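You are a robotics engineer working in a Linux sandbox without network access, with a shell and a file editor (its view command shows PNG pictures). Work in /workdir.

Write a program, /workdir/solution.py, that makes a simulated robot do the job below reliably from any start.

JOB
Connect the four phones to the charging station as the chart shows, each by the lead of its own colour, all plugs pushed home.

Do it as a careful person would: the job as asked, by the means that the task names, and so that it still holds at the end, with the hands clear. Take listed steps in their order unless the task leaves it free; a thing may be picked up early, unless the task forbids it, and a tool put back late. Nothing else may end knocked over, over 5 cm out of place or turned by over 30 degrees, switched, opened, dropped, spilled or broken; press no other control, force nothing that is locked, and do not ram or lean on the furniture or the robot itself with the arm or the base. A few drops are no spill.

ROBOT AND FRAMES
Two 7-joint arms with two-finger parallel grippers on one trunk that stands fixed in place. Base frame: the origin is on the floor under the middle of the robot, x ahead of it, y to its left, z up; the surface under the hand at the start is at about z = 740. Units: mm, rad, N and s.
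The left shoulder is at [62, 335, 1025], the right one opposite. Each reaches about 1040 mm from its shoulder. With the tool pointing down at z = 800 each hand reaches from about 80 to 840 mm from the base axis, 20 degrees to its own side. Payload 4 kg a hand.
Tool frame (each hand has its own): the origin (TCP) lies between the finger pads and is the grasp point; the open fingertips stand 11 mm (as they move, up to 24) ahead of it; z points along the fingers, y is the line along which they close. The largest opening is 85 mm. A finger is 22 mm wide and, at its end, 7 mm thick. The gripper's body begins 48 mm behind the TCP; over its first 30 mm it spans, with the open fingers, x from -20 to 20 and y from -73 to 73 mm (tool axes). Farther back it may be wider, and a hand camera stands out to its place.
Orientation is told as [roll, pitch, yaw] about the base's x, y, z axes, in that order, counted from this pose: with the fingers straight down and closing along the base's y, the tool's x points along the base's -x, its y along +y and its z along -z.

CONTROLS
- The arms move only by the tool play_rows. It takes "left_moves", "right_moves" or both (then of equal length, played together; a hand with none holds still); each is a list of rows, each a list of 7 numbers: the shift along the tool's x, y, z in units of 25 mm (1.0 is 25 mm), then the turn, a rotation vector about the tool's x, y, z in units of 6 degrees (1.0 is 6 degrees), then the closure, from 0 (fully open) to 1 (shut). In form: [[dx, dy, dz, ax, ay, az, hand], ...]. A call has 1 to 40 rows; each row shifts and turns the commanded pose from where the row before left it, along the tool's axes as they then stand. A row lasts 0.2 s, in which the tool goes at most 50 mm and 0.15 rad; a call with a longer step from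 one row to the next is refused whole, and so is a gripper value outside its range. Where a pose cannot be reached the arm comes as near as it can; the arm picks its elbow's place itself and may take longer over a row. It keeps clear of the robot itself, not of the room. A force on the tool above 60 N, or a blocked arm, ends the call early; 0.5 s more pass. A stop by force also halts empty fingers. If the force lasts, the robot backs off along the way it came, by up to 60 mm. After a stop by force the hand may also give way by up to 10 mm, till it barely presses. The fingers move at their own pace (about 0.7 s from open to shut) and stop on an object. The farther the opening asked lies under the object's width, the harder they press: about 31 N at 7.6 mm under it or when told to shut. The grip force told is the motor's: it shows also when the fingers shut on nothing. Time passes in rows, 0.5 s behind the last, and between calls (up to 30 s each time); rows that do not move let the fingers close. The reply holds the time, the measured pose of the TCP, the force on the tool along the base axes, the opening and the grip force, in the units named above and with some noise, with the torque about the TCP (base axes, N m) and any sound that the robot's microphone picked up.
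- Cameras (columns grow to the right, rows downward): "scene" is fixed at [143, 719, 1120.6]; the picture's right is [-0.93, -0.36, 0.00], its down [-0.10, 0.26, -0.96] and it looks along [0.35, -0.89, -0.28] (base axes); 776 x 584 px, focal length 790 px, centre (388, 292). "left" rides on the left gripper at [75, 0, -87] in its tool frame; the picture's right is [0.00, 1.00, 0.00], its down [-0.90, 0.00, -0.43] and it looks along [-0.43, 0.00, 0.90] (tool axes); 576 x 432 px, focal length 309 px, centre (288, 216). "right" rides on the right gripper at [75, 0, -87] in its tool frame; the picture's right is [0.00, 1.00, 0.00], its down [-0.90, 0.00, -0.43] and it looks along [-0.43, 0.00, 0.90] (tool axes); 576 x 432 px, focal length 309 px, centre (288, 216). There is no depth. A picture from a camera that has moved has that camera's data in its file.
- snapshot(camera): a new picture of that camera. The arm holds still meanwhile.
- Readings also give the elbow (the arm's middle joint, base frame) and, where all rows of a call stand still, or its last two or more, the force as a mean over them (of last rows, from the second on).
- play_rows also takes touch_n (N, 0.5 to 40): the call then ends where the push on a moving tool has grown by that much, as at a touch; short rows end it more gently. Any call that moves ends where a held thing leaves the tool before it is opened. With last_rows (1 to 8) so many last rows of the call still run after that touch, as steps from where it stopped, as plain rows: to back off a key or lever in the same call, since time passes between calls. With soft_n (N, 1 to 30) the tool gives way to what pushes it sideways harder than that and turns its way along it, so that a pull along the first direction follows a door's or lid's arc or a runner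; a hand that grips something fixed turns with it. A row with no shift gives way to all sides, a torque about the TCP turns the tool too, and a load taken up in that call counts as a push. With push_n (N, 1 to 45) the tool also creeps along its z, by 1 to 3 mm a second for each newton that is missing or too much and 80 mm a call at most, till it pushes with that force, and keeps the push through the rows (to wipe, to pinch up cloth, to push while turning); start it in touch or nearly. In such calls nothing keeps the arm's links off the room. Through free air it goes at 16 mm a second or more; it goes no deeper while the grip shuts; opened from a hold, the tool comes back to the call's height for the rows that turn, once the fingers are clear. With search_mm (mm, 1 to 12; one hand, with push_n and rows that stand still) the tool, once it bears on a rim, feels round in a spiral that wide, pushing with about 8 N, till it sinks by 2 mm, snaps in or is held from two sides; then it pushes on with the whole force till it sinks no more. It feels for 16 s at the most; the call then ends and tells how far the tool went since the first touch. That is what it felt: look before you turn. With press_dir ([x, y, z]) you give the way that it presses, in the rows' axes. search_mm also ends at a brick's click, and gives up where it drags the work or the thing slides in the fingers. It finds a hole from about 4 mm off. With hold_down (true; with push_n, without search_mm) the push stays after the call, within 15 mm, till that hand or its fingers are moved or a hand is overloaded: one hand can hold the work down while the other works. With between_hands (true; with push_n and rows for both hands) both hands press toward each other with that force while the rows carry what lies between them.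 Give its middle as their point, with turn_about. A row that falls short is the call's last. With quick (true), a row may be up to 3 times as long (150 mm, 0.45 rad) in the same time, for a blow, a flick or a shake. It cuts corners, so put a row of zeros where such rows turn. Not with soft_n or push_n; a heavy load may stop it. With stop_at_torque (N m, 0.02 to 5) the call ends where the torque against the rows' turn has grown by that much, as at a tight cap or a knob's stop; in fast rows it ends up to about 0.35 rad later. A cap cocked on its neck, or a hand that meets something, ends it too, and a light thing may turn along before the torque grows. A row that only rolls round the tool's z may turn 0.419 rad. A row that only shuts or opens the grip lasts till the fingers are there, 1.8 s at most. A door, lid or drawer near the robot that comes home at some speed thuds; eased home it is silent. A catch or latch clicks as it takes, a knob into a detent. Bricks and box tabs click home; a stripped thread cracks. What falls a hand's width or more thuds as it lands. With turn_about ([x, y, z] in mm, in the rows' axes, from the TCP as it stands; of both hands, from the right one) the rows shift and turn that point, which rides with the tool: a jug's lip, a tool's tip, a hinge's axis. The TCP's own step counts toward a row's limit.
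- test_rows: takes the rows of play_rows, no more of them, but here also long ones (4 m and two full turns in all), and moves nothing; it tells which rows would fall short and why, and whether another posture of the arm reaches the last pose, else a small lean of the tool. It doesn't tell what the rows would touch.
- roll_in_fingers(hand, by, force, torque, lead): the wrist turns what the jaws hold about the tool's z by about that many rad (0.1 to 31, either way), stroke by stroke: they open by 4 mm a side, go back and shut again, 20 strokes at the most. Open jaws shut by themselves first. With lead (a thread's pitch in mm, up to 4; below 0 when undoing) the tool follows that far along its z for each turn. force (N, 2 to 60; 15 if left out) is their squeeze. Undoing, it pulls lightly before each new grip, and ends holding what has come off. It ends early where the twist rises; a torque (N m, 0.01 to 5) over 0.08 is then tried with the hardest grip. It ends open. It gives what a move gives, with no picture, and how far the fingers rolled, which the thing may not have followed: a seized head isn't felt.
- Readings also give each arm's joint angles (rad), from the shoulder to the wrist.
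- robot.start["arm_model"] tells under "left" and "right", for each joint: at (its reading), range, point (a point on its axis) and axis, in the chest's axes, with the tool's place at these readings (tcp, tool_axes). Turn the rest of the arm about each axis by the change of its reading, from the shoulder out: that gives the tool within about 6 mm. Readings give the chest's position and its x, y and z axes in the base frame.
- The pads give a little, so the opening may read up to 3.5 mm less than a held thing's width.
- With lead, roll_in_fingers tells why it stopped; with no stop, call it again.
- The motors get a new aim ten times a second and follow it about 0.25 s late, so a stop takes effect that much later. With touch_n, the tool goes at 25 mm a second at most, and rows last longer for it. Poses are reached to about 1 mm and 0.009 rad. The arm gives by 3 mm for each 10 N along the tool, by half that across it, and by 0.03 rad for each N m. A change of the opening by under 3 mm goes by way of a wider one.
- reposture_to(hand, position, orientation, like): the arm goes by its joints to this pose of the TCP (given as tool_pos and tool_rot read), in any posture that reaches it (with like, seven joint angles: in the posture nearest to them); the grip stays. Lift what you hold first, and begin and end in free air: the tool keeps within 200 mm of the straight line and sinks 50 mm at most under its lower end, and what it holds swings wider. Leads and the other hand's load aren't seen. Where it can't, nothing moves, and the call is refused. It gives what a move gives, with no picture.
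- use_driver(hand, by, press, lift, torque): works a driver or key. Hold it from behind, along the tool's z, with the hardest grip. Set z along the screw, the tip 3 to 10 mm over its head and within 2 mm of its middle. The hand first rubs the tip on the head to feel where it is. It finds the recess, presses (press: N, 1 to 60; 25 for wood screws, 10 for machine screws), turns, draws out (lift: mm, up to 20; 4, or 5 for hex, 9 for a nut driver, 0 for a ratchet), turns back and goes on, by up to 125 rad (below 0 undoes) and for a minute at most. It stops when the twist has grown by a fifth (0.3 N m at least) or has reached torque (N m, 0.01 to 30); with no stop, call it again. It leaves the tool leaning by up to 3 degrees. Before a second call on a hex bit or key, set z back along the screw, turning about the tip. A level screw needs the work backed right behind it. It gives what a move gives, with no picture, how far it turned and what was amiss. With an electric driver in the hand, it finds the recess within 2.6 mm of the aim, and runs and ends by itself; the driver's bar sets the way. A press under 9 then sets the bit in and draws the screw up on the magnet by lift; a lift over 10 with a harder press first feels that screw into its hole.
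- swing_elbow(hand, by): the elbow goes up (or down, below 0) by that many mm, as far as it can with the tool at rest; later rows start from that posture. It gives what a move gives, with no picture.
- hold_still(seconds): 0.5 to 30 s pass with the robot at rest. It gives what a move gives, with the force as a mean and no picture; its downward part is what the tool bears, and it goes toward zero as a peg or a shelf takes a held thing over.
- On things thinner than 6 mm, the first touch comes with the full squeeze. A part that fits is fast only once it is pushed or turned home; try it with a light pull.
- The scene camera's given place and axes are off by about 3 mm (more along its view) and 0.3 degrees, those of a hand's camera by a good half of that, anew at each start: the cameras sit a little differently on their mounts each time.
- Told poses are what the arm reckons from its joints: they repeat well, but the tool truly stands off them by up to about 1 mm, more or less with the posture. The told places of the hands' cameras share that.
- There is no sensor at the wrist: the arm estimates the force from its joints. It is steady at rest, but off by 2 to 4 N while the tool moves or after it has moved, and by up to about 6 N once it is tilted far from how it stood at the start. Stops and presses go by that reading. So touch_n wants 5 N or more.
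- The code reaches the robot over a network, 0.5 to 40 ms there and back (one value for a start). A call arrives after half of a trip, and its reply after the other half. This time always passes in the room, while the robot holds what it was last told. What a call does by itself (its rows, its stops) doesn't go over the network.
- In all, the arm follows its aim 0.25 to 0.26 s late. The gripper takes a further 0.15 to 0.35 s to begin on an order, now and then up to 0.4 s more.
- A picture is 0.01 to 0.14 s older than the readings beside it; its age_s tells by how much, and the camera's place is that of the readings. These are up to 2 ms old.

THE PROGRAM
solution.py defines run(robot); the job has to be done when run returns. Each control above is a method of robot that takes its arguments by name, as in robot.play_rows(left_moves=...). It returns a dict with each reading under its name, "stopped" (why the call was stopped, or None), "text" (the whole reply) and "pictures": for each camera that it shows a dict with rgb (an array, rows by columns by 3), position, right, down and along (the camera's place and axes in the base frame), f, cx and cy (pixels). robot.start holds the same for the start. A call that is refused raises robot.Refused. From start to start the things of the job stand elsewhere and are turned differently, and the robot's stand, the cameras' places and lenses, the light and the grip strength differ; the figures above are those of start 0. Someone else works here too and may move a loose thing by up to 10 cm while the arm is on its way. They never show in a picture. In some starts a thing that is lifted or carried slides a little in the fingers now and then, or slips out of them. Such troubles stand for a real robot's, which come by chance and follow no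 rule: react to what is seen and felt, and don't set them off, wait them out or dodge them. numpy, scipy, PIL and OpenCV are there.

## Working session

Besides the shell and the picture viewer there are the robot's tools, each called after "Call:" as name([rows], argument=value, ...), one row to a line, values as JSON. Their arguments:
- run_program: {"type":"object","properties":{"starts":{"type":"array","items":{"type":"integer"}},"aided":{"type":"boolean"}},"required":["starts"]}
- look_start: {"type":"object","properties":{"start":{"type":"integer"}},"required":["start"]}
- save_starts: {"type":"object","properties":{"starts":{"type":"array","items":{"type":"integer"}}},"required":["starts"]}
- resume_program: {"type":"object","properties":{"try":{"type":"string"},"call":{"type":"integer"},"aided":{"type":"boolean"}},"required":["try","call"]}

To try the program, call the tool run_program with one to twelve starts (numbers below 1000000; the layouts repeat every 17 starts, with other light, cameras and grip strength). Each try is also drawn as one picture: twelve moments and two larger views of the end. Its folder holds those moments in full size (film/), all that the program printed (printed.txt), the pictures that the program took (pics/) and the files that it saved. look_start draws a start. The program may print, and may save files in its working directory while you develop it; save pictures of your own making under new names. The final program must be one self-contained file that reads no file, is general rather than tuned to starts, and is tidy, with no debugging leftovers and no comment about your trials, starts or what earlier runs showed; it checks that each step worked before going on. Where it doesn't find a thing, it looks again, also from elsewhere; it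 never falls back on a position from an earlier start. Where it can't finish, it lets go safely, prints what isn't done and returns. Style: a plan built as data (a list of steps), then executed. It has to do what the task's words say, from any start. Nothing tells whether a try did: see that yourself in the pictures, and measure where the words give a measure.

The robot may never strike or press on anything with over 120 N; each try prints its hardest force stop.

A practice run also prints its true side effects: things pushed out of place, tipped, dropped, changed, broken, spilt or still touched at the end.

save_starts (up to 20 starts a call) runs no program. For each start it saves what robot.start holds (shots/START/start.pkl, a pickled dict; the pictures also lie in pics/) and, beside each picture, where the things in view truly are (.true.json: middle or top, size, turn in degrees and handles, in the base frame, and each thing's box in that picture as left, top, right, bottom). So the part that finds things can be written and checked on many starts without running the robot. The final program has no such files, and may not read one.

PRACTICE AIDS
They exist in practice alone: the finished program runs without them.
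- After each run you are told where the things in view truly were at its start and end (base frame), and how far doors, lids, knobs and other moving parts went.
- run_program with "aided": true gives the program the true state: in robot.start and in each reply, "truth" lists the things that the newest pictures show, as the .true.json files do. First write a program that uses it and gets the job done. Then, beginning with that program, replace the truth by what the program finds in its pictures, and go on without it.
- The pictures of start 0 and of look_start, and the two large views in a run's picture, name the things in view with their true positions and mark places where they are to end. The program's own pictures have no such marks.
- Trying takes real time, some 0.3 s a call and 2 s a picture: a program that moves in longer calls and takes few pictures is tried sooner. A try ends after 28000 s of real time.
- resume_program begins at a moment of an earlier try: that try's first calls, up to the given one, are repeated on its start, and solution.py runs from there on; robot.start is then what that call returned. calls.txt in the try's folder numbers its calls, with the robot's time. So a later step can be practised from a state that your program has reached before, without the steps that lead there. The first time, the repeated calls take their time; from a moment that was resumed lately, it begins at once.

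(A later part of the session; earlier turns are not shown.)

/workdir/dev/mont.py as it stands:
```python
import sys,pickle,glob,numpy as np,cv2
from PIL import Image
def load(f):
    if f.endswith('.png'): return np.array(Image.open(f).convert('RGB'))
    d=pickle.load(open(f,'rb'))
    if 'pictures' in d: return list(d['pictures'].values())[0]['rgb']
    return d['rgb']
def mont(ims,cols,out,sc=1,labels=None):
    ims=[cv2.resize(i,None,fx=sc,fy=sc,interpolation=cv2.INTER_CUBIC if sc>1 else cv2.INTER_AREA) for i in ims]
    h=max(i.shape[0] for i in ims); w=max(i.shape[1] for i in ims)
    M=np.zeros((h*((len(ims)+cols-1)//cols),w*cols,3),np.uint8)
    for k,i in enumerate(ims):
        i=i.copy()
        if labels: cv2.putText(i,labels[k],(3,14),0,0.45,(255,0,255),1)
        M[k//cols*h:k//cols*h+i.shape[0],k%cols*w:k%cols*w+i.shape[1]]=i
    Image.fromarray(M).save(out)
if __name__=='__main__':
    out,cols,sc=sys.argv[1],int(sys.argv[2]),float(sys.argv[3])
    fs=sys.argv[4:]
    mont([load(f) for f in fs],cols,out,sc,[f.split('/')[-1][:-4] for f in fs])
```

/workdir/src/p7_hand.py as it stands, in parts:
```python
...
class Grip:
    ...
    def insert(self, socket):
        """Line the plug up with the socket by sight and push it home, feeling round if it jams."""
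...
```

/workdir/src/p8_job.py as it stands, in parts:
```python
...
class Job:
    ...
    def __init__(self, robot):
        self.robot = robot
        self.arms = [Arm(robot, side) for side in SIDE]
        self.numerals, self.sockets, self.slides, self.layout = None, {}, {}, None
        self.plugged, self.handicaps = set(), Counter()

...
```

View /workdir/v/b.png

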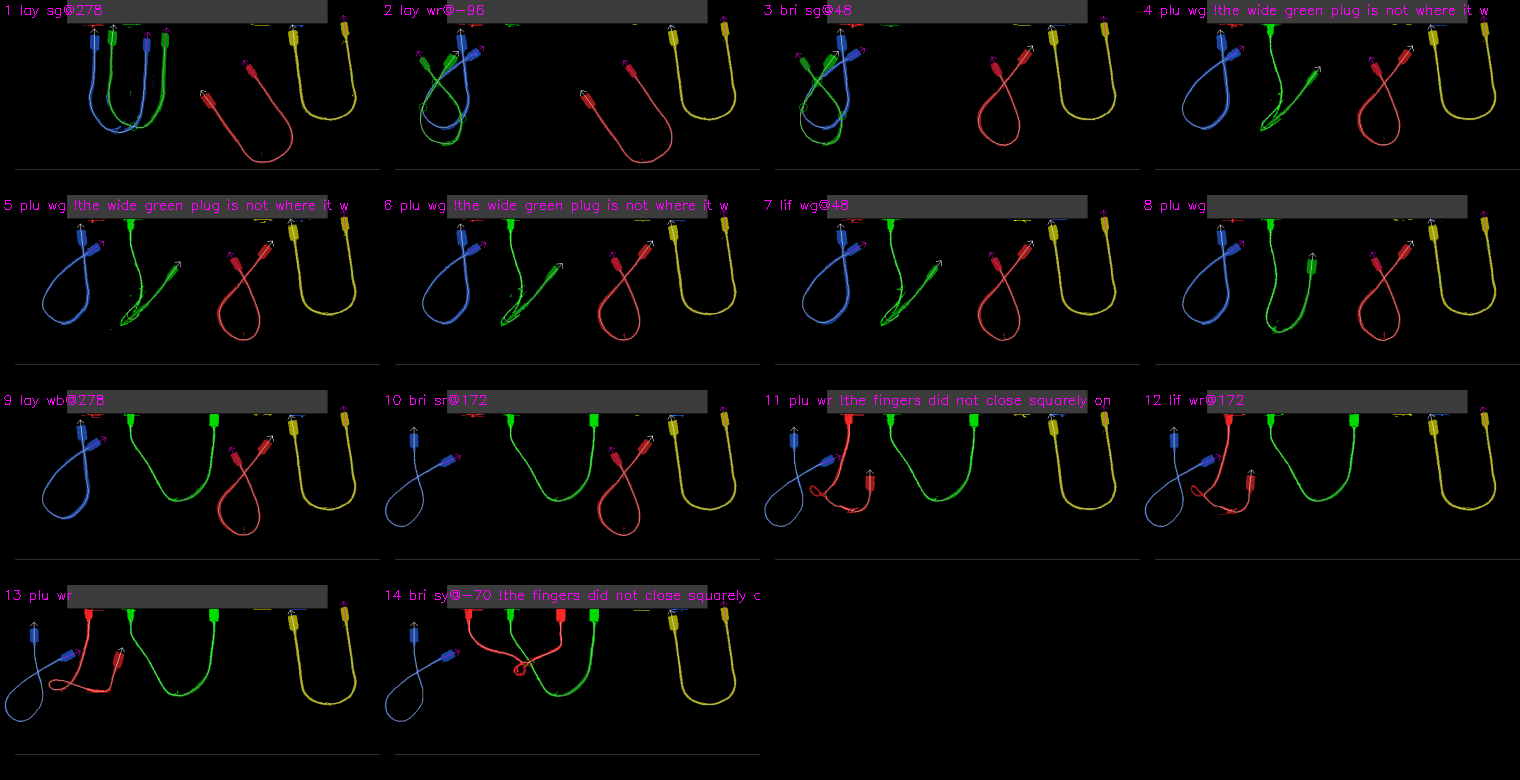

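View /workdir/v/c.png

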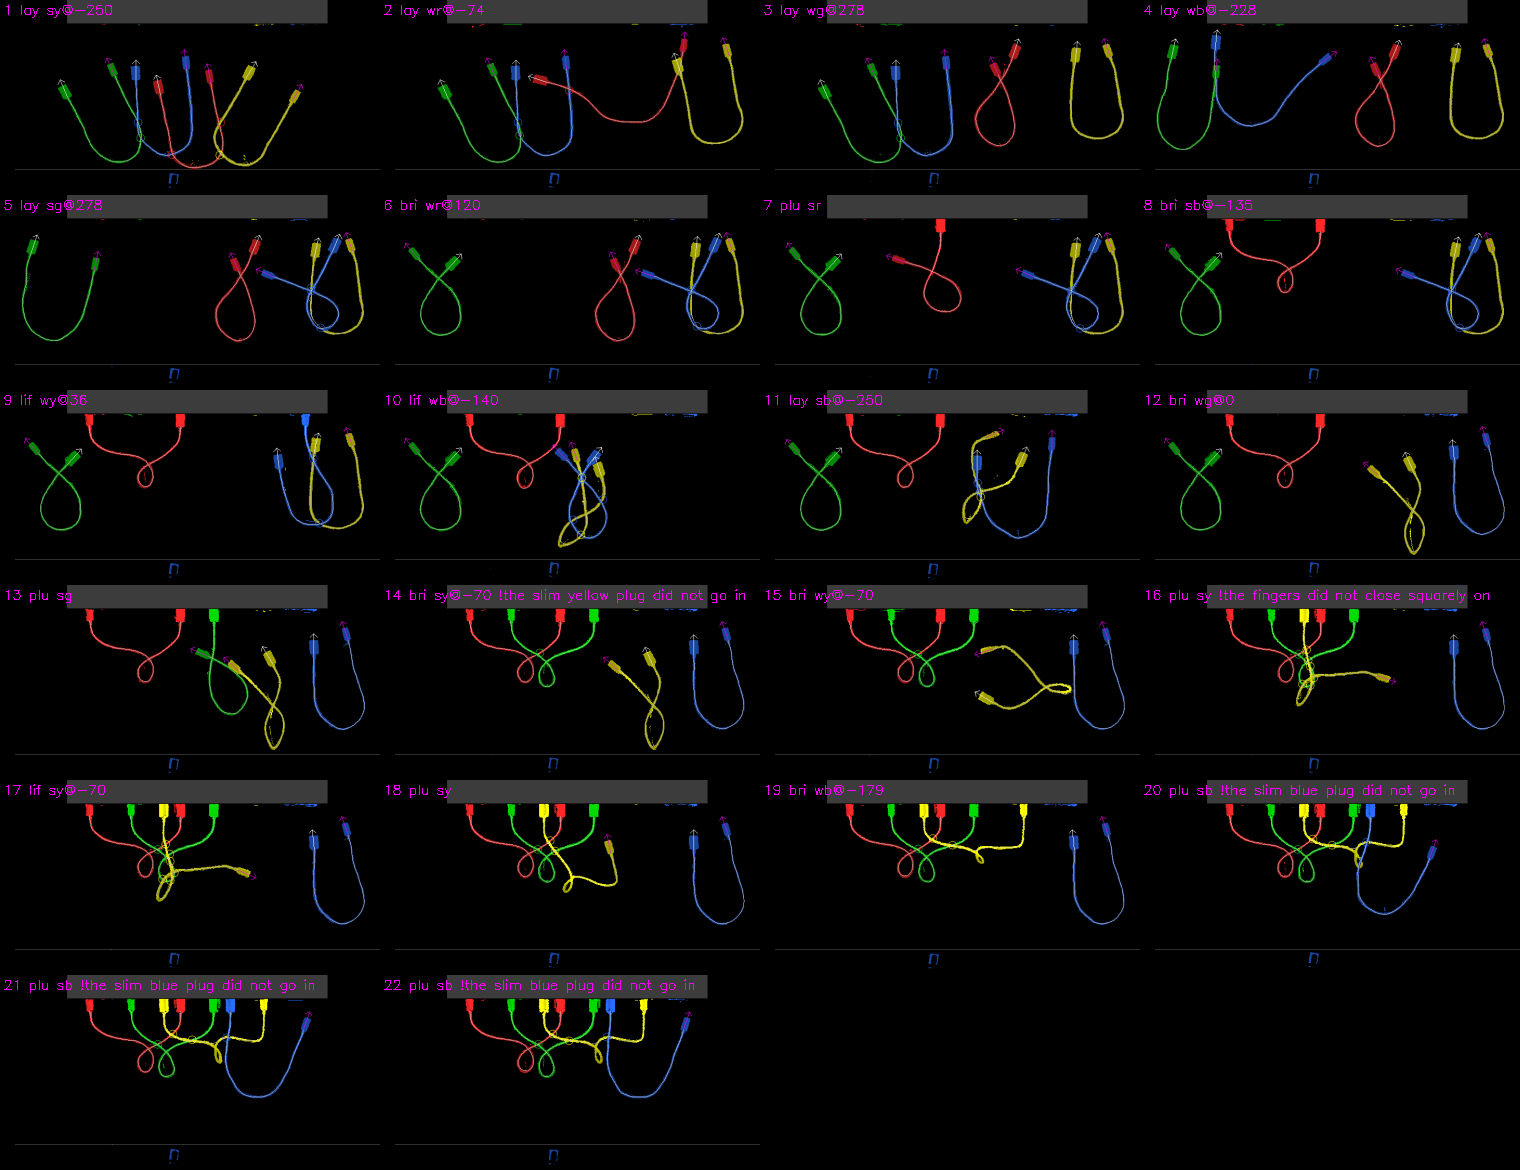

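View /workdir/v/a.png

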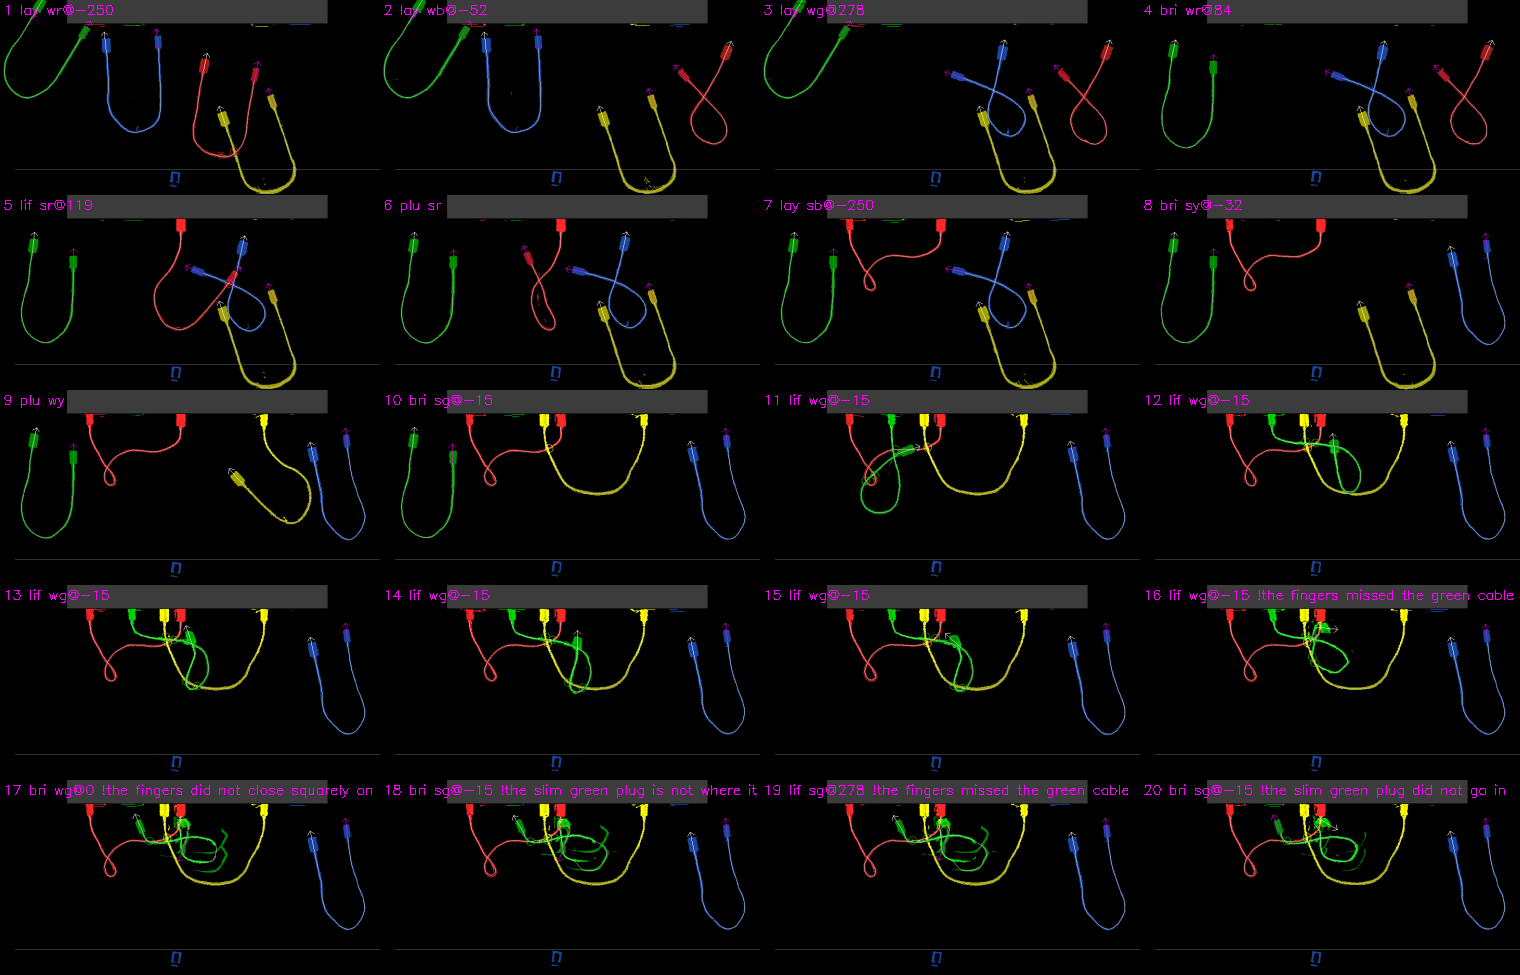

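```bash
cd /workdir && awk '/^PLAN/{n++} n==8' runs/015_start13/log.txt | grep -E "^    go|press" | sed -n '7,32p' | cut -c8-150 | sed -E 's/ +/ /g'; echo; awk '/^PLAN/{n++} n==8' runs/015_start6/log.txt | grep -B1 -E "press" | grep -v "^--"| cut -c4-160 | sed -E 's/ +/ /g'; echo;  awk '/^PLAN/{n++} n==14' runs/015_start3/log.txt | grep -E "^    go" | head -5| cut -c8-150 | sed -E 's/ +/ /g'; python3 - <<'E'
import sys; sys.path.insert(0,'/workdir/dev')
from mont import *
fs=sorted(glob.glob('/workdir/runs/015_start6/v*_insert.pkl'))
ims=[];lab=[]
for f in fs:
    d=pickle.load(open(f,'rb')); T=d['truth']
    if abs(d['pose'][1]+208)<8 or abs(d['pose'][1]+128)<8:
        c='blue' if d['pose'][1]<-170 else 'yellow'
        if not lab or int(f[-16:-13])-last>1:
            print(f[-17:],d['pose'][:3].round(1),T.get(f'slim {c} plug'),T.get(f'{c} cased phone')); ims.append(d['rgb'][230:400,200:380]); lab.append(f[-17:-13])
        last=int(f[-16:-13])
fs=sorted(glob.glob('/workdir/runs/015_start3/v*__init__.pkl'))[-3:]
for f in fs: ims.append(cv2.resize(load(f)[60:400,110:470],(180,170))); lab.append('')
mont(ims,5,'/workdir/v/a.png',1.7,lab)
E
```

```text
r t=436.8 [-170.2 -46.35 464. 0.33 0. 0. ] err [-0.46 -0.82 0.5 0.32 -0.1 0. ] F [0.1, -0.7, 0.0] w 12.0 q [ 0.3 0.6 -
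r t=439.0 [-10. -32.18 464. 0. 0. 0. ] err [-91.77 -8.29 -0.9 18.83 -0.9 0.2 ] F [0.2, -3.1, -0.5] w 12.0 q [ 0.7 0.6 
r t=442.7 [-128. -32.18 224. 0. 0. 0. ] err [ 45.53 -8.16 228.8 14.63 -0.9 0. ] F [-1.8, -0.4, 0.5] w 12.0 q [ 0.6
r t=448.2 [ -35.4 -128.37 52.25 0. 0. 0. ] err [-0.45 2.38 -0.55 0.13 0.3 0.3 ] F [-0.9, -1.3, 2.8] w 12.0 q [ 0.5 0.8 
r t=449.4 [ -25.4 -128.07 52.25 0. 0. 0. ] err [-0.15 1.8 -0.15 0.13 0.3 0.3 ] F [0.0, -1.3, -0.5] w 12.0 q [ 0.5 0.8 
r t=451.9 [ -7.9 -128.07 52.25 0. 0. 0. ] err [-12.75 2.9 -1.55 0.33 2.8 0.2 ] F [-18.3, -3.6, 6.6] w 12.0 q [ 0.
s short 5.3536324475026404 False
r t=453.3 [ -20.15 -128.07 52.25 0. 0. 0. ] err [-1.7 1.8 -0.95 -0.17 0.2 0.7 ] F [-1.3, -1.6, 0.0] w 12.0 q [ 0.4 0.8 
r t=454.6 [ -36.4 -128.07 52.25 0. 0. 0. ] err [-1.35 1.78 -0.95 -0.17 0. 0.9 ] F [3.4, -1.0, 0.4] w 12.0 q [ 0.5 0.8 -
r t=455.8 [ -25.5 -128.07 54.05 0. 0. 0. ] err [-1.45 1.79 -0.35 -0.17 0. 0.9 ] F [0.5, -1.3, 0.6] w 12.0 q [ 0.4 0.8 -
r t=458.1 [ -8. -128.07 54.05 0. 0. 0. ] err [-12.85 2.8 -0.95 0.43 2.4 0.5 ] F [-17.3, -1.7, 4.8] w 12.0 q [ 0.
s short 5.3681206784905235 False
r t=459.5 [ -20.35 -128.07 54.05 0. 0. 0. ] err [-1.6 2. -0.15 -0.27 0. 0.7 ] F [0.6, 1.3, -0.8] w 12.0 q [ 0.4 0.8 
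r t=460.8 [ -36.5 -128.07 54.05 0. 0. 0. ] err [-1.85 2.38 -0.25 -0.27 -0.2 0.9 ] F [1.3, -2.3, -1.4] w 12.0 q [ 0.5 0.8 
r t=462.0 [ -25.5 -128.07 50.45 0. 0. 0. ] err [-1.95 2.49 -0.85 -0.27 0. 0.7 ] F [-0.7, -0.1, -1.3] w 12.0 q [ 0.4 0.8
r t=464.3 [ -8. -128.07 50.45 0. 0. 0. ] err [-12.75 2.8 -1.45 0.33 2.6 0.4 ] F [-17.9, -2.7, 3.6] w 12.0 q [ 0.
s short 5.310780746873466 False
r t=466.4 [ -20.25 -128.07 50.45 0. 0. 0. ] err [-1.9 1.9 -0.95 -0.17 0. 0.7 ] F [0.6, -2.9, -0.9] w 12.0 q [ 0.4 0.8 
r t=467.9 [ -36.5 -128.07 50.45 0. 0. 0. ] err [-2.05 2.48 -1.65 -0.17 0. 0.9 ] F [0.9, -1.2, 1.5] w 12.0 q [ 0.5 0.8 -
r t=469.9 [ -25.5 -126.57 52.25 0. 0. 0. ] err [-2.25 1.59 -0.45 -0.17 0. 0.7 ] F [-0.8, -0.7, -0.4] w 12.0 q [ 0.4 0.8
r t=472.2 [ -8. -126.57 52.25 0. 0. 0. ] err [-12.96 2.1 -0.75 0.33 2.1 0.4 ] F [-14.9, -4.3, 6.0] w 12.0 q [ 0.
s short 5.404757828031135 False
r t=473.5 [ -20.46 -126.57 52.25 0. 0. 0. ] err [-2.2 1.6 -0.05 -0.27 -0.2 0.9 ] F [2.8, -0.5, -0.9] w 12.0 q [ 0.5 0.8 
r t=474.8 [ -36.5 -126.57 52.25 0. 0. 0. ] err [-1.96 2.38 0.45 -0.27 -0.2 0.9 ] F [3.1, -2.1, -0.3] w 12.0 q [ 0.5 0.8 
r t=476.1 [ -25.2 -129.87 52.25 0. 0. 0. ] err [-2.35 2.09 -0.35 -0.27 0. 0.9 ] F [0.2, -1.0, 1.1] w 12.0 q [ 0.4 0.8 
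r t=478.4 [ -7.7 -129.87 52.25 0. 0. 0. ] err [-7.35 2.11 -0.15 -0.07 1.1 0.6 ] F [-8.0, -2.2, 4.7] w 12.0 snap q [ 0.4 

 go r t=487.5 [ -6.3 -208.2 52.35 0. 0. 0. ] err [-12.86 1.84 -1.45 0.36 3. 0. ] F [-19.5, -1.6, 2.9] w 12.1 q [ 0.4 0.8 -0.
press short 5.503636027797443 False
 go r t=493.6 [ -5.9 -208.5 54.15 0. 0. 0. ] err [-13.16 2.14 -2.05 0.46 3.1 0. ] F [-23.0, -1.0, 3.6] w 12.1 q [ 0.4 0.8 -0.
press short 5.825184081616719 False
 go r t=499.7 [ -6. -208.5 50.55 0. 0. 0. ] err [-13.36 2.14 -2.05 0.16 3. -0.2 ] F [-20.3, -2.4, 3.8] w 12.1 q [ 0.4 0.8 -0.
press short 6.003551269920138 False
 go r t=505.9 [ -6.6 -206.7 52.35 0. 0. 0. ] err [-13.26 2.04 -0.45 0.46 2.6 0. ] F [-18.7, -2.2, 5.0] w 12.1 q [ 0.4 0.8 -0.
press short 5.820287216951023 False
 go r t=512.0 [ -6.3 -209.4 52.35 0. 0. 0. ] err [-7.26 0.75 -0.05 -0.34 1.2 0. ] F [-10.6, -3.1, 4.7] w 12.1 snap q [ 0.4 0.8 -0.1 
press short -0.48731708388360495 True

r t=614.2 [ 53.64 -277.1 100. 0.1 0. 0. ] err [-0.03 -0.52 -0.4 0.09 0.4 0. ] F [-0.8, -0.2, -0.8] w 85.1 q [-0.7 1. 
r t=616.7 [ -14.8 -283.86 63.25 0.16 0. 0. ] err [ 0.84 -0.67 0.15 0.06 0.2 0.3 ] F [-1.1, 0.5, -1.0] w 22.0 q [-0.8 1. 
r t=618.0 [ -15.01 -283.9 36.3 0.16 0. 0. ] err [ 0.54 0.96 2. 0.59 -0.2 -0.7 ] F [-2.9, 2.6, 5.0] w 22.0 q [-0.8 1.1 -
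r t=619.1 [ -15.01 -283.9 24.3 0.16 0. 0. ] err [ 1.43 2.47 9. 0.09 -0.9 -3.5 ] F [-5.2, 4.8, 19.2] w 22.4 q [-0.7 1.1 
r t=620.5 [ -15.01 -283.9 24.3 0.16 0. 0. ] err [ 0.63 1.96 6. 0.39 -0.3 0.2 ] F [-4.2, 2.5, 14.3] w 0.0 q [-0.8 1.1 -
v085_r_insert.pkl [ -34.9 -205.9   51.3] ([-28.1, -205.7, 30.0], 0.0, 91, 26.0, 34.0) ([70.9, -208.5, 31.0], 0.0, 0, 24.0, 37.0)
v141_l_insert.pkl [ -34.8 -130.3   51.3] ([-28.1, -130.0, 34.0], 0.0, 73, 26.0, 41.0) ([70.9, -128.2, 31.0], 0.0, 0, 24.0, 37.0)
v181_r_insert.pkl [ -36.4 -128.5   51.7] ([-29.2, -128.7, 31.0], 0.0, 87, 27.0, 36.0) ([70.8, -128.5, 31.0], 0.0, 0, 24.0, 37.0)
v201_r_insert.pkl [ -34.8 -208.    52.4] ([-28.1, -207.7, 33.0], 0.0, 77, 27.0, 40.0) ([64.9, -201.5, 35.0], -3.0, 6, 24.0, 46.0)
v216_r_insert.pkl [ -35.6 -208.2   51.9] ([-29.1, -208.7, 33.0], 0.0, 77, 26.0, 40.0) ([70.9, -202.5, 34.0], 0.0, 7, 24.0, 45.0)
v231_r_insert.pkl [ -35.5 -207.6   52.8] ([-29.1, -207.7, 34.0], 0.0, 76, 26.0, 41.0) ([70.9, -203.5, 34.0], 0.0, 7, 24.0, 45.0)
```

View /workdir/v/a.png

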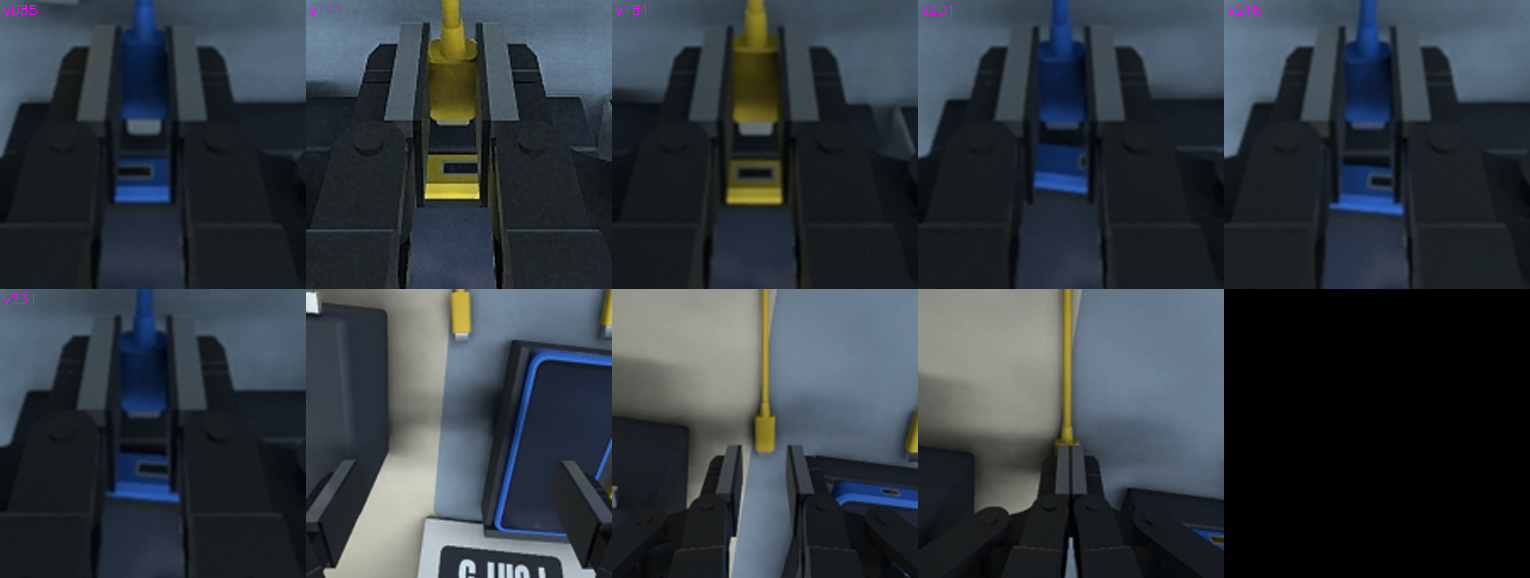

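```bash
cd /workdir && wc -l src/*.py dev/*.py && cat src/p1_head.py src/p2_view.py src/p3_arm.py
```

```text
  130 src/p1_head.py
   84 src/p2_view.py
  140 src/p3_arm.py
  134 src/p4_bench.py
  248 src/p5_leads.py
  238 src/p6_plan.py
  145 src/p7_hand.py
  235 src/p8_job.py
   37 dev/base0.py
   44 dev/base1.py
   15 dev/e1.py
   24 dev/e2.py
   49 dev/e3.py
   55 dev/e4.py
   55 dev/e5.py
   38 dev/e6.py
   20 dev/e7.py
    7 dev/ed.py
   16 dev/exp.py
   30 dev/fitrod.py
   20 dev/geo.py
   53 dev/hook.py
   10 dev/maps.py
   20 dev/mont.py
   37 dev/off.py
   16 dev/x1.py
   17 dev/x2.py
   20 dev/x3.py
 1937 total
"""Connect four phones to a charging station, each by the lead of its colour, as a chart shows.

The robot finds the station and the phones, reads the chart and then repeats: map the leads,
plan an order of plug moves that does not tangle them, carry out the first step, check it.

Once the station is found, all poses are in its frame: the origin is on the table under the
middle of its front, x points into it, y to the left, z up. Units: mm, rad, N.
"""
import itertools
from collections import Counter, namedtuple
from dataclasses import dataclass, replace
from functools import cache, cached_property

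import cv2
import numpy as np
from scipy import ndimage, optimize
from scipy.spatial import cKDTree
from scipy.spatial.transform import Rotation

# ---------------------------------------------------------------- the robot

SIDE = {"left": 1, "right": -1}
TOOL_DOWN = np.diag([-1.0, 1.0, -1.0])
CAMERA_IN_TOOL = np.array([75.0, 0.0, -87.0])
ELBOW_OUT = [-0.9, 0.55, -1.1, 1.5, 0.45, 1.4, 2.6]
SHOULDER = (62.0, 335.0)
EASY_REACH = 690.0              # from the shoulder, with the tool pointing down
TABLE_HEIGHT = 740.0
CLEAR_HEIGHT = 100.0            # of the TCP, with the fingers above all that stands on the table
FULL_OPENING = 85.3
FINGERTIP = 24.0                # ahead of the TCP, with the fingers nearly shut
FINGER_HALF_WIDTH = 11.0
FINGER_THICKNESS = 7.0
PAD_END, PAD_FAR, PAD_NEAR = 11.0, -11.0, 9.0   # edges of an open pad that its camera sees

# ---------------------------------------------------------------- the things

HUES = {                        # chroma of each colour, seen against the grey-blue mat
    "red": (0.85, -0.40, -0.45),
    "green": (-0.36, 0.46, -0.10),
    "yellow": (0.54, 0.14, -0.68),
    "blue": (-0.45, -0.05, 0.50),
}
COLOURS = tuple(HUES)

Shape = namedtuple("Shape", "width height body metal rim socket_z")
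SHAPES = {                      # each kind of plug, and the socket that takes it
    "wide": Shape(16.0, 8.0, 26.0, 9.0, (14.5, 6.7), 33.8),
    "slim": Shape(12.0, 6.5, 24.0, 6.5, (10.5, 4.6), 30.9),
}
OTHER_END = {"wide": "slim", "slim": "wide"}
GRIP_BACK = 3.2                 # the fingers hold a plug this far behind the middle of its body
PORT_PITCH = 32.0
PORT_COUNT = 5
PHONE_SIZE = (140.0, 66.0)
PHONE_TOP = 37.0
STATION_HALF_WIDTH = 80.0
BENCH_HALF_WIDTH = 250.0        # of the station with its phone holders
CABLE_LENGTH = 372.0
CABLE_POINTS = 63               # by which a cable's course is told
CABLE_RADIUS = 1.8
HANG_AHEAD = 90.0               # the hand is this far ahead of where the plug hanging from it will lie
FAR_AWAY = np.array([[1e4, 1e4]])


class Trouble(Exception):
    """A step did not work out."""


class Awkward(Trouble):
    """A plug can't be taken as it lies."""


# ---------------------------------------------------------------- geometry

def turn(yaw=0.0, pitch=0.0, roll=0.0):
    return Rotation.from_euler("xyz", [roll, pitch, yaw]).as_matrix()


def tool_axes(yaw=0.0, pitch=0.0, roll=0.0):
    return turn(yaw, pitch, roll) @ TOOL_DOWN


def heading(yaw):
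    return np.stack([np.cos(yaw), np.sin(yaw)], axis=-1)


def bearing(vector):
    return np.arctan2(vector[..., 1], vector[..., 0])


def wrap(angle):
    return (angle + np.pi) % (2 * np.pi) - np.pi


def grid(*ranges):
    """All combinations of the given values, the coordinates in the last axis."""
    return np.stack(np.meshgrid(*ranges, indexing="ij"), axis=-1).astype(float)


def span(half, step):
    return np.linspace(-half, half, 2 * int(round(half / step)) + 1)


def run_along(line):
    """The length of a line of points up to each of them."""
    return np.r_[0, np.cumsum(np.linalg.norm(np.diff(line, axis=0), axis=1))]


def resampled(line, count):
    """So many evenly spaced points along a line of points."""
    lengths = run_along(line)
    marks = np.linspace(0, lengths[-1], count)
    return np.stack([np.interp(marks, lengths, values) for values in line.T], axis=1)


def maximise(score, start, steps):
    """The local maximum of score near start, and its value."""
    start = np.asarray(start, float)
    simplex = np.vstack([start, start + np.diag(steps)])
    best = optimize.minimize(lambda x: -score(x), start, method="Nelder-Mead",
                             options={"initial_simplex": simplex, "xatol": 2e-3, "fatol": 1e-4})
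    return best.x, -best.fun


def lookup(image, pixels, outside=0.0):
    """Interpolated values of a one-channel image at (column, row) positions."""
    return ndimage.map_coordinates(image, [pixels[..., 1], pixels[..., 0]], order=1, cval=outside)


# ---------------------------------------------------------------- pictures

class View:
    """A picture with its camera; the rows of axes are the camera's right, down and along."""

    def __init__(self, rgb, position, axes, focal, centre, mat=None):
        self.rgb, self.position, self.axes = np.asarray(rgb, np.float32), position, axes
        self.focal, self.centre = focal, np.asarray(centre) - 0.5
        self.grey = self.rgb.mean(axis=2)
        self.mat = np.median(self.rgb[:len(rgb) // 2], axis=(0, 1)) if mat is None else mat
        self.strength = self.colour_strength()
        self.label = np.where(self.strength.max(axis=0) > 0.45, self.strength.argmax(axis=0), -1)

    def colour_strength(self):
        """For each colour, an image that is about 1 where it shows and 0 elsewhere."""
        relative = cv2.GaussianBlur(self.rgb, (0, 0), 0.5) / self.mat
        mean = relative.mean(axis=2, keepdims=True)
        chroma = (relative - mean) / (mean + 0.15)
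        hues = np.array(list(HUES.values()))
        sizes = np.linalg.norm(hues, axis=1)
        along = chroma @ hues.T / sizes
        fits = along > 0.87 * np.linalg.norm(chroma, axis=2, keepdims=True)
        return np.moveaxis(along / sizes * fits, 2, 0).astype(np.float32)

    def project(self, points):
        local = (points - self.position) @ self.axes.T
        return self.centre + self.focal * local[..., :2] / np.maximum(local[..., 2:], 1.0)

    def at_height(self, pixels, z):
        """Where the rays through these pixels meet the level z."""
        rays = (pixels - self.centre) / self.focal @ self.axes[:2] + self.axes[2]
        return self.position + rays * ((z - self.position[2]) / rays[..., 2])[..., None]

    def sample(self, image, points, outside=0.0):
        return lookup(image, self.project(points), outside)

    def shows(self, points, labels):
        """1 where a point shows in the colour of its label, -1 where it has none, 0 if it is hidden."""
        column, row = np.moveaxis(np.rint(self.project(points)).astype(int), -1, 0)
        rows, columns = self.label.shape
        between_fingers = (np.abs(column - columns / 2) < 0.15 * columns) & (row < 0.88 * rows)
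        seen = (column >= 0) & (column < columns) & (row >= 0) & ((row < 0.57 * rows) | between_fingers)
        row, column = row * seen, column * seen
        exact = self.label[row, column]
        return seen * np.select([exact == labels, self.near[labels, row, column], exact < 0], [1.0, 0.6, -1.0])

    @cached_property
    def near(self):
        """For each colour, the pixels that have it or lie next to one that has."""
        return ndimage.maximum_filter(self.label == np.arange(len(COLOURS))[:, None, None], (1, 5, 5))


def mount_error(view, opening):
    """How far the camera truly sits off its told place, from the edges of the open finger pads.

    The view is in tool axes. Gives the shift and the turn, or None if the pads don't stand out.
    """
    half = opening / 2
    edges = [([(x, half, PAD_END) for x in np.linspace(-6, 8, 12)], (-1.0, -0.2)),
             ([(PAD_FAR, half, z) for z in np.linspace(-20, 4, 16)], (-0.9, 0.4)),
             ([(PAD_NEAR, half + y, PAD_END) for y in np.linspace(1, 6, 8)], (0.0, -1.0))]
    points = np.array([(x, s * y, z) for s in (1, -1) for line, _ in edges for x, y, z in line])
    outward = np.array([(s * u, v) for s in (1, -1) for line, (u, v) in edges for _ in line])

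    def contrast(error, grey, reach):
        seen = (points - view.position - error[:3]) @ roll_of(error) + view.position
        pixels = view.project(seen)
        return lookup(grey, pixels + reach * outward) - lookup(grey, pixels - reach * outward)

    def roll_of(error):
        return Rotation.from_rotvec(view.axes[2] * error[3] / 100).as_matrix()

    level = np.median(view.grey[:len(view.grey) // 2])
    grey = np.minimum(view.grey / level, 1.3)
    coarse, fine = (cv2.GaussianBlur(grey, (0, 0), blur) for blur in (2.5, 0.9))
    guesses = grid(span(6, 1.5), span(6, 1.5), span(9, 1.5), [0]).reshape(-1, 4)
    error = max(guesses, key=lambda e: contrast(e, coarse, 3).mean())
    error, _ = maximise(lambda e: contrast(e, coarse, 3).mean(), error, [1, 1, 1, 0.5])
    error, _ = maximise(lambda e: contrast(e, fine, 1).mean(), error, [0.3, 0.3, 0.3, 0.3])
    if np.mean(contrast(error, fine, 1) > 0.08) < 0.85:
        return None
    return error[:3], roll_of(error)


# ---------------------------------------------------------------- the arms

def pose_of(place, yaw=0.0, pitch=0.0, roll=0.0, point=(0.0, 0.0, 0.0)):
    """The pose (x, y, z, yaw, pitch, roll) that brings a point of the tool to a place."""
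    return np.r_[np.asarray(place, float) - tool_axes(yaw, pitch, roll) @ point, yaw, pitch, roll]


def camera_at(place, yaw=0.0, pitch=0.0):
    return pose_of(place, yaw, pitch, point=CAMERA_IN_TOOL)


def fingertips_at(spot, height, yaw=0.0):
    return pose_of([spot[0], spot[1], height + FINGERTIP], yaw)


def shifted(pose, x=0.0, y=0.0, z=0.0):
    return pose + [x, y, z, 0, 0, 0]


def raised(pose):
    return shifted(pose, z=max(CLEAR_HEIGHT - pose[2], 0))


class Arm:
    """One arm with its camera. It keeps count of the commanded pose, which no reading tells."""

    def __init__(self, robot, side):
        self.robot, self.side, self.sign = robot, side, SIDE[side]
        self.reading = robot.start
        self.origin, self.frame = np.array([0.0, 0.0, TABLE_HEIGHT]), np.eye(3)
        self.camera_shift, self.camera_turn, self.mat = np.zeros(3), np.eye(3), None
        self.opening = self.width
        self.aim = np.zeros(6)
        self.aim = self.pose

    def set_frame(self, origin, yaw):
        """Count poses from a new frame, itself given in the present one."""
        self.aim[:3] = (self.aim[:3] - origin) @ turn(yaw)
        self.aim[3] -= yaw
        self.origin, self.frame = self.origin + self.frame @ origin, self.frame @ turn(yaw)

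    @property
    def pose(self):
        roll, pitch, yaw = self.reading[f"{self.side}_tool_rot"]
        yaw = self.aim[3] + wrap(yaw - bearing(self.frame[:, 0]) - self.aim[3])
        place = (self.reading[f"{self.side}_tool_pos"] - self.origin) @ self.frame
        return np.r_[place, yaw, pitch, roll]

    @property
    def width(self):
        return self.reading[f"{self.side}_width"]

    def place_of(self, point):
        """Where a point that rides with the tool is now."""
        pose = self.pose
        return pose[:3] + tool_axes(*pose[3:]) @ point

    def stretch(self, spot):
        """The level distance from the shoulder to a spot."""
        in_base = self.origin[:2] + self.frame[:2, :2] @ spot[:2]
        return np.hypot(in_base[0] - SHOULDER[0], in_base[1] - self.sign * SHOULDER[1])

    def rows_through(self, poses, step, swing=0.14):
        rows, last = [], self.aim
        closure = float(np.clip(1 - self.opening / FULL_OPENING, 0, 1))
        for pose in poses:
            change = pose - last
            count = max(np.linalg.norm(change[:3]) / step, np.abs(change[3:]).sum() / swing)
            for here in np.linspace(last, pose, int(count) + 2)[1:]:
                axes = tool_axes(*last[3:])
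                spin = Rotation.from_matrix(axes.T @ tool_axes(*here[3:])).as_rotvec(degrees=True)
                rows.append([*((here - last)[:3] @ axes / 25).tolist(), *(spin / 6).tolist(), closure])
                last = here
        return rows

    def can_go(self, *poses):
        rows = self.rows_through(poses, 100.0, 0.5)[:40]
        return "fall short" not in self.robot.test_rows(**{f"{self.side}_moves": rows})["text"]

    def go(self, *poses, opening=None, step=45.0, pressing=False, tries=4):
        """Move through the poses; True if nothing stopped the arm or held it back."""
        self.opening = self.opening if opening is None else opening
        rows = self.rows_through(poses, step)
        for first in range(0, len(rows), 40):
            self.reading = self.robot.play_rows(**{f"{self.side}_moves": rows[first:first + 40]})
            if self.reading["stopped"] or "out of reach" in self.reading["text"]:
                self.aim[3] = (self.aim[3] + poses[-1][3]) / 2
                self.aim = self.pose
                brushed = self.opening > 0 and "left the tool" in str(self.reading["stopped"])
                return brushed and tries > 1 and self.go(*poses[-2:], step=step, pressing=pressing, tries=tries - 1)
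        self.aim = poses[-1].copy()
        if pressing:
            return True
        error = self.pose - self.aim
        if np.linalg.norm(error[:3]) > 5.0 or np.abs(error[3:]).max() > 0.04:
            self.aim = self.pose
            return False
        return True

    def travel(self, pose, opening=None):
        """Go to a pose by way of a height that clears the bench."""
        if self.aim[2] < CLEAR_HEIGHT - 5:
            self.go(raised(self.aim), step=25.0)
        way = [raised(pose), pose] if pose[2] < CLEAR_HEIGHT else [pose]
        return self.go(*way, opening=opening)

    def park(self):
        """Stand clear with the elbow outward, where the joints have most room."""
        place = np.array([470.0, self.sign * 470.0, 1060.0])
        pose = pose_of((place - self.origin) @ self.frame, -bearing(self.frame[:, 0]))
        if np.allclose(self.aim, pose):
            return
        if self.aim[2] < 250:
            self.travel(pose, FULL_OPENING)
        self.reading = self.robot.reposture_to(hand=self.side, position=place.tolist(),
                                               orientation=[0.0, 0.0, 0.0], like=ELBOW_OUT)
        self.aim = pose

    def wait(self, seconds):
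        self.reading = self.robot.hold_still(seconds=seconds)

    def grip(self, opening):
        self.go(self.aim, opening=opening, pressing=True)

    def look(self, in_tool_axes=False):
        picture = self.robot.snapshot(camera=self.side)["pictures"][self.side]
        pose = self.pose
        tool = tool_axes(*pose[3:])
        position = ((picture["position"] - self.origin) @ self.frame - pose[:3]) @ tool
        axes = np.array([picture[name] for name in ("right", "down", "along")]) @ self.frame @ tool
        position, axes = position + self.camera_shift, axes @ self.camera_turn.T
        if not in_tool_axes:
            position, axes = pose[:3] + tool @ position, axes @ tool.T
        return View(picture["rgb"], position, axes, picture["f"], (picture["cx"], picture["cy"]), self.mat)

    def look_from(self, place, yaw=0.0, pitch=0.0):
        self.travel(camera_at(place, yaw, pitch), FULL_OPENING)
        return self.look()
```

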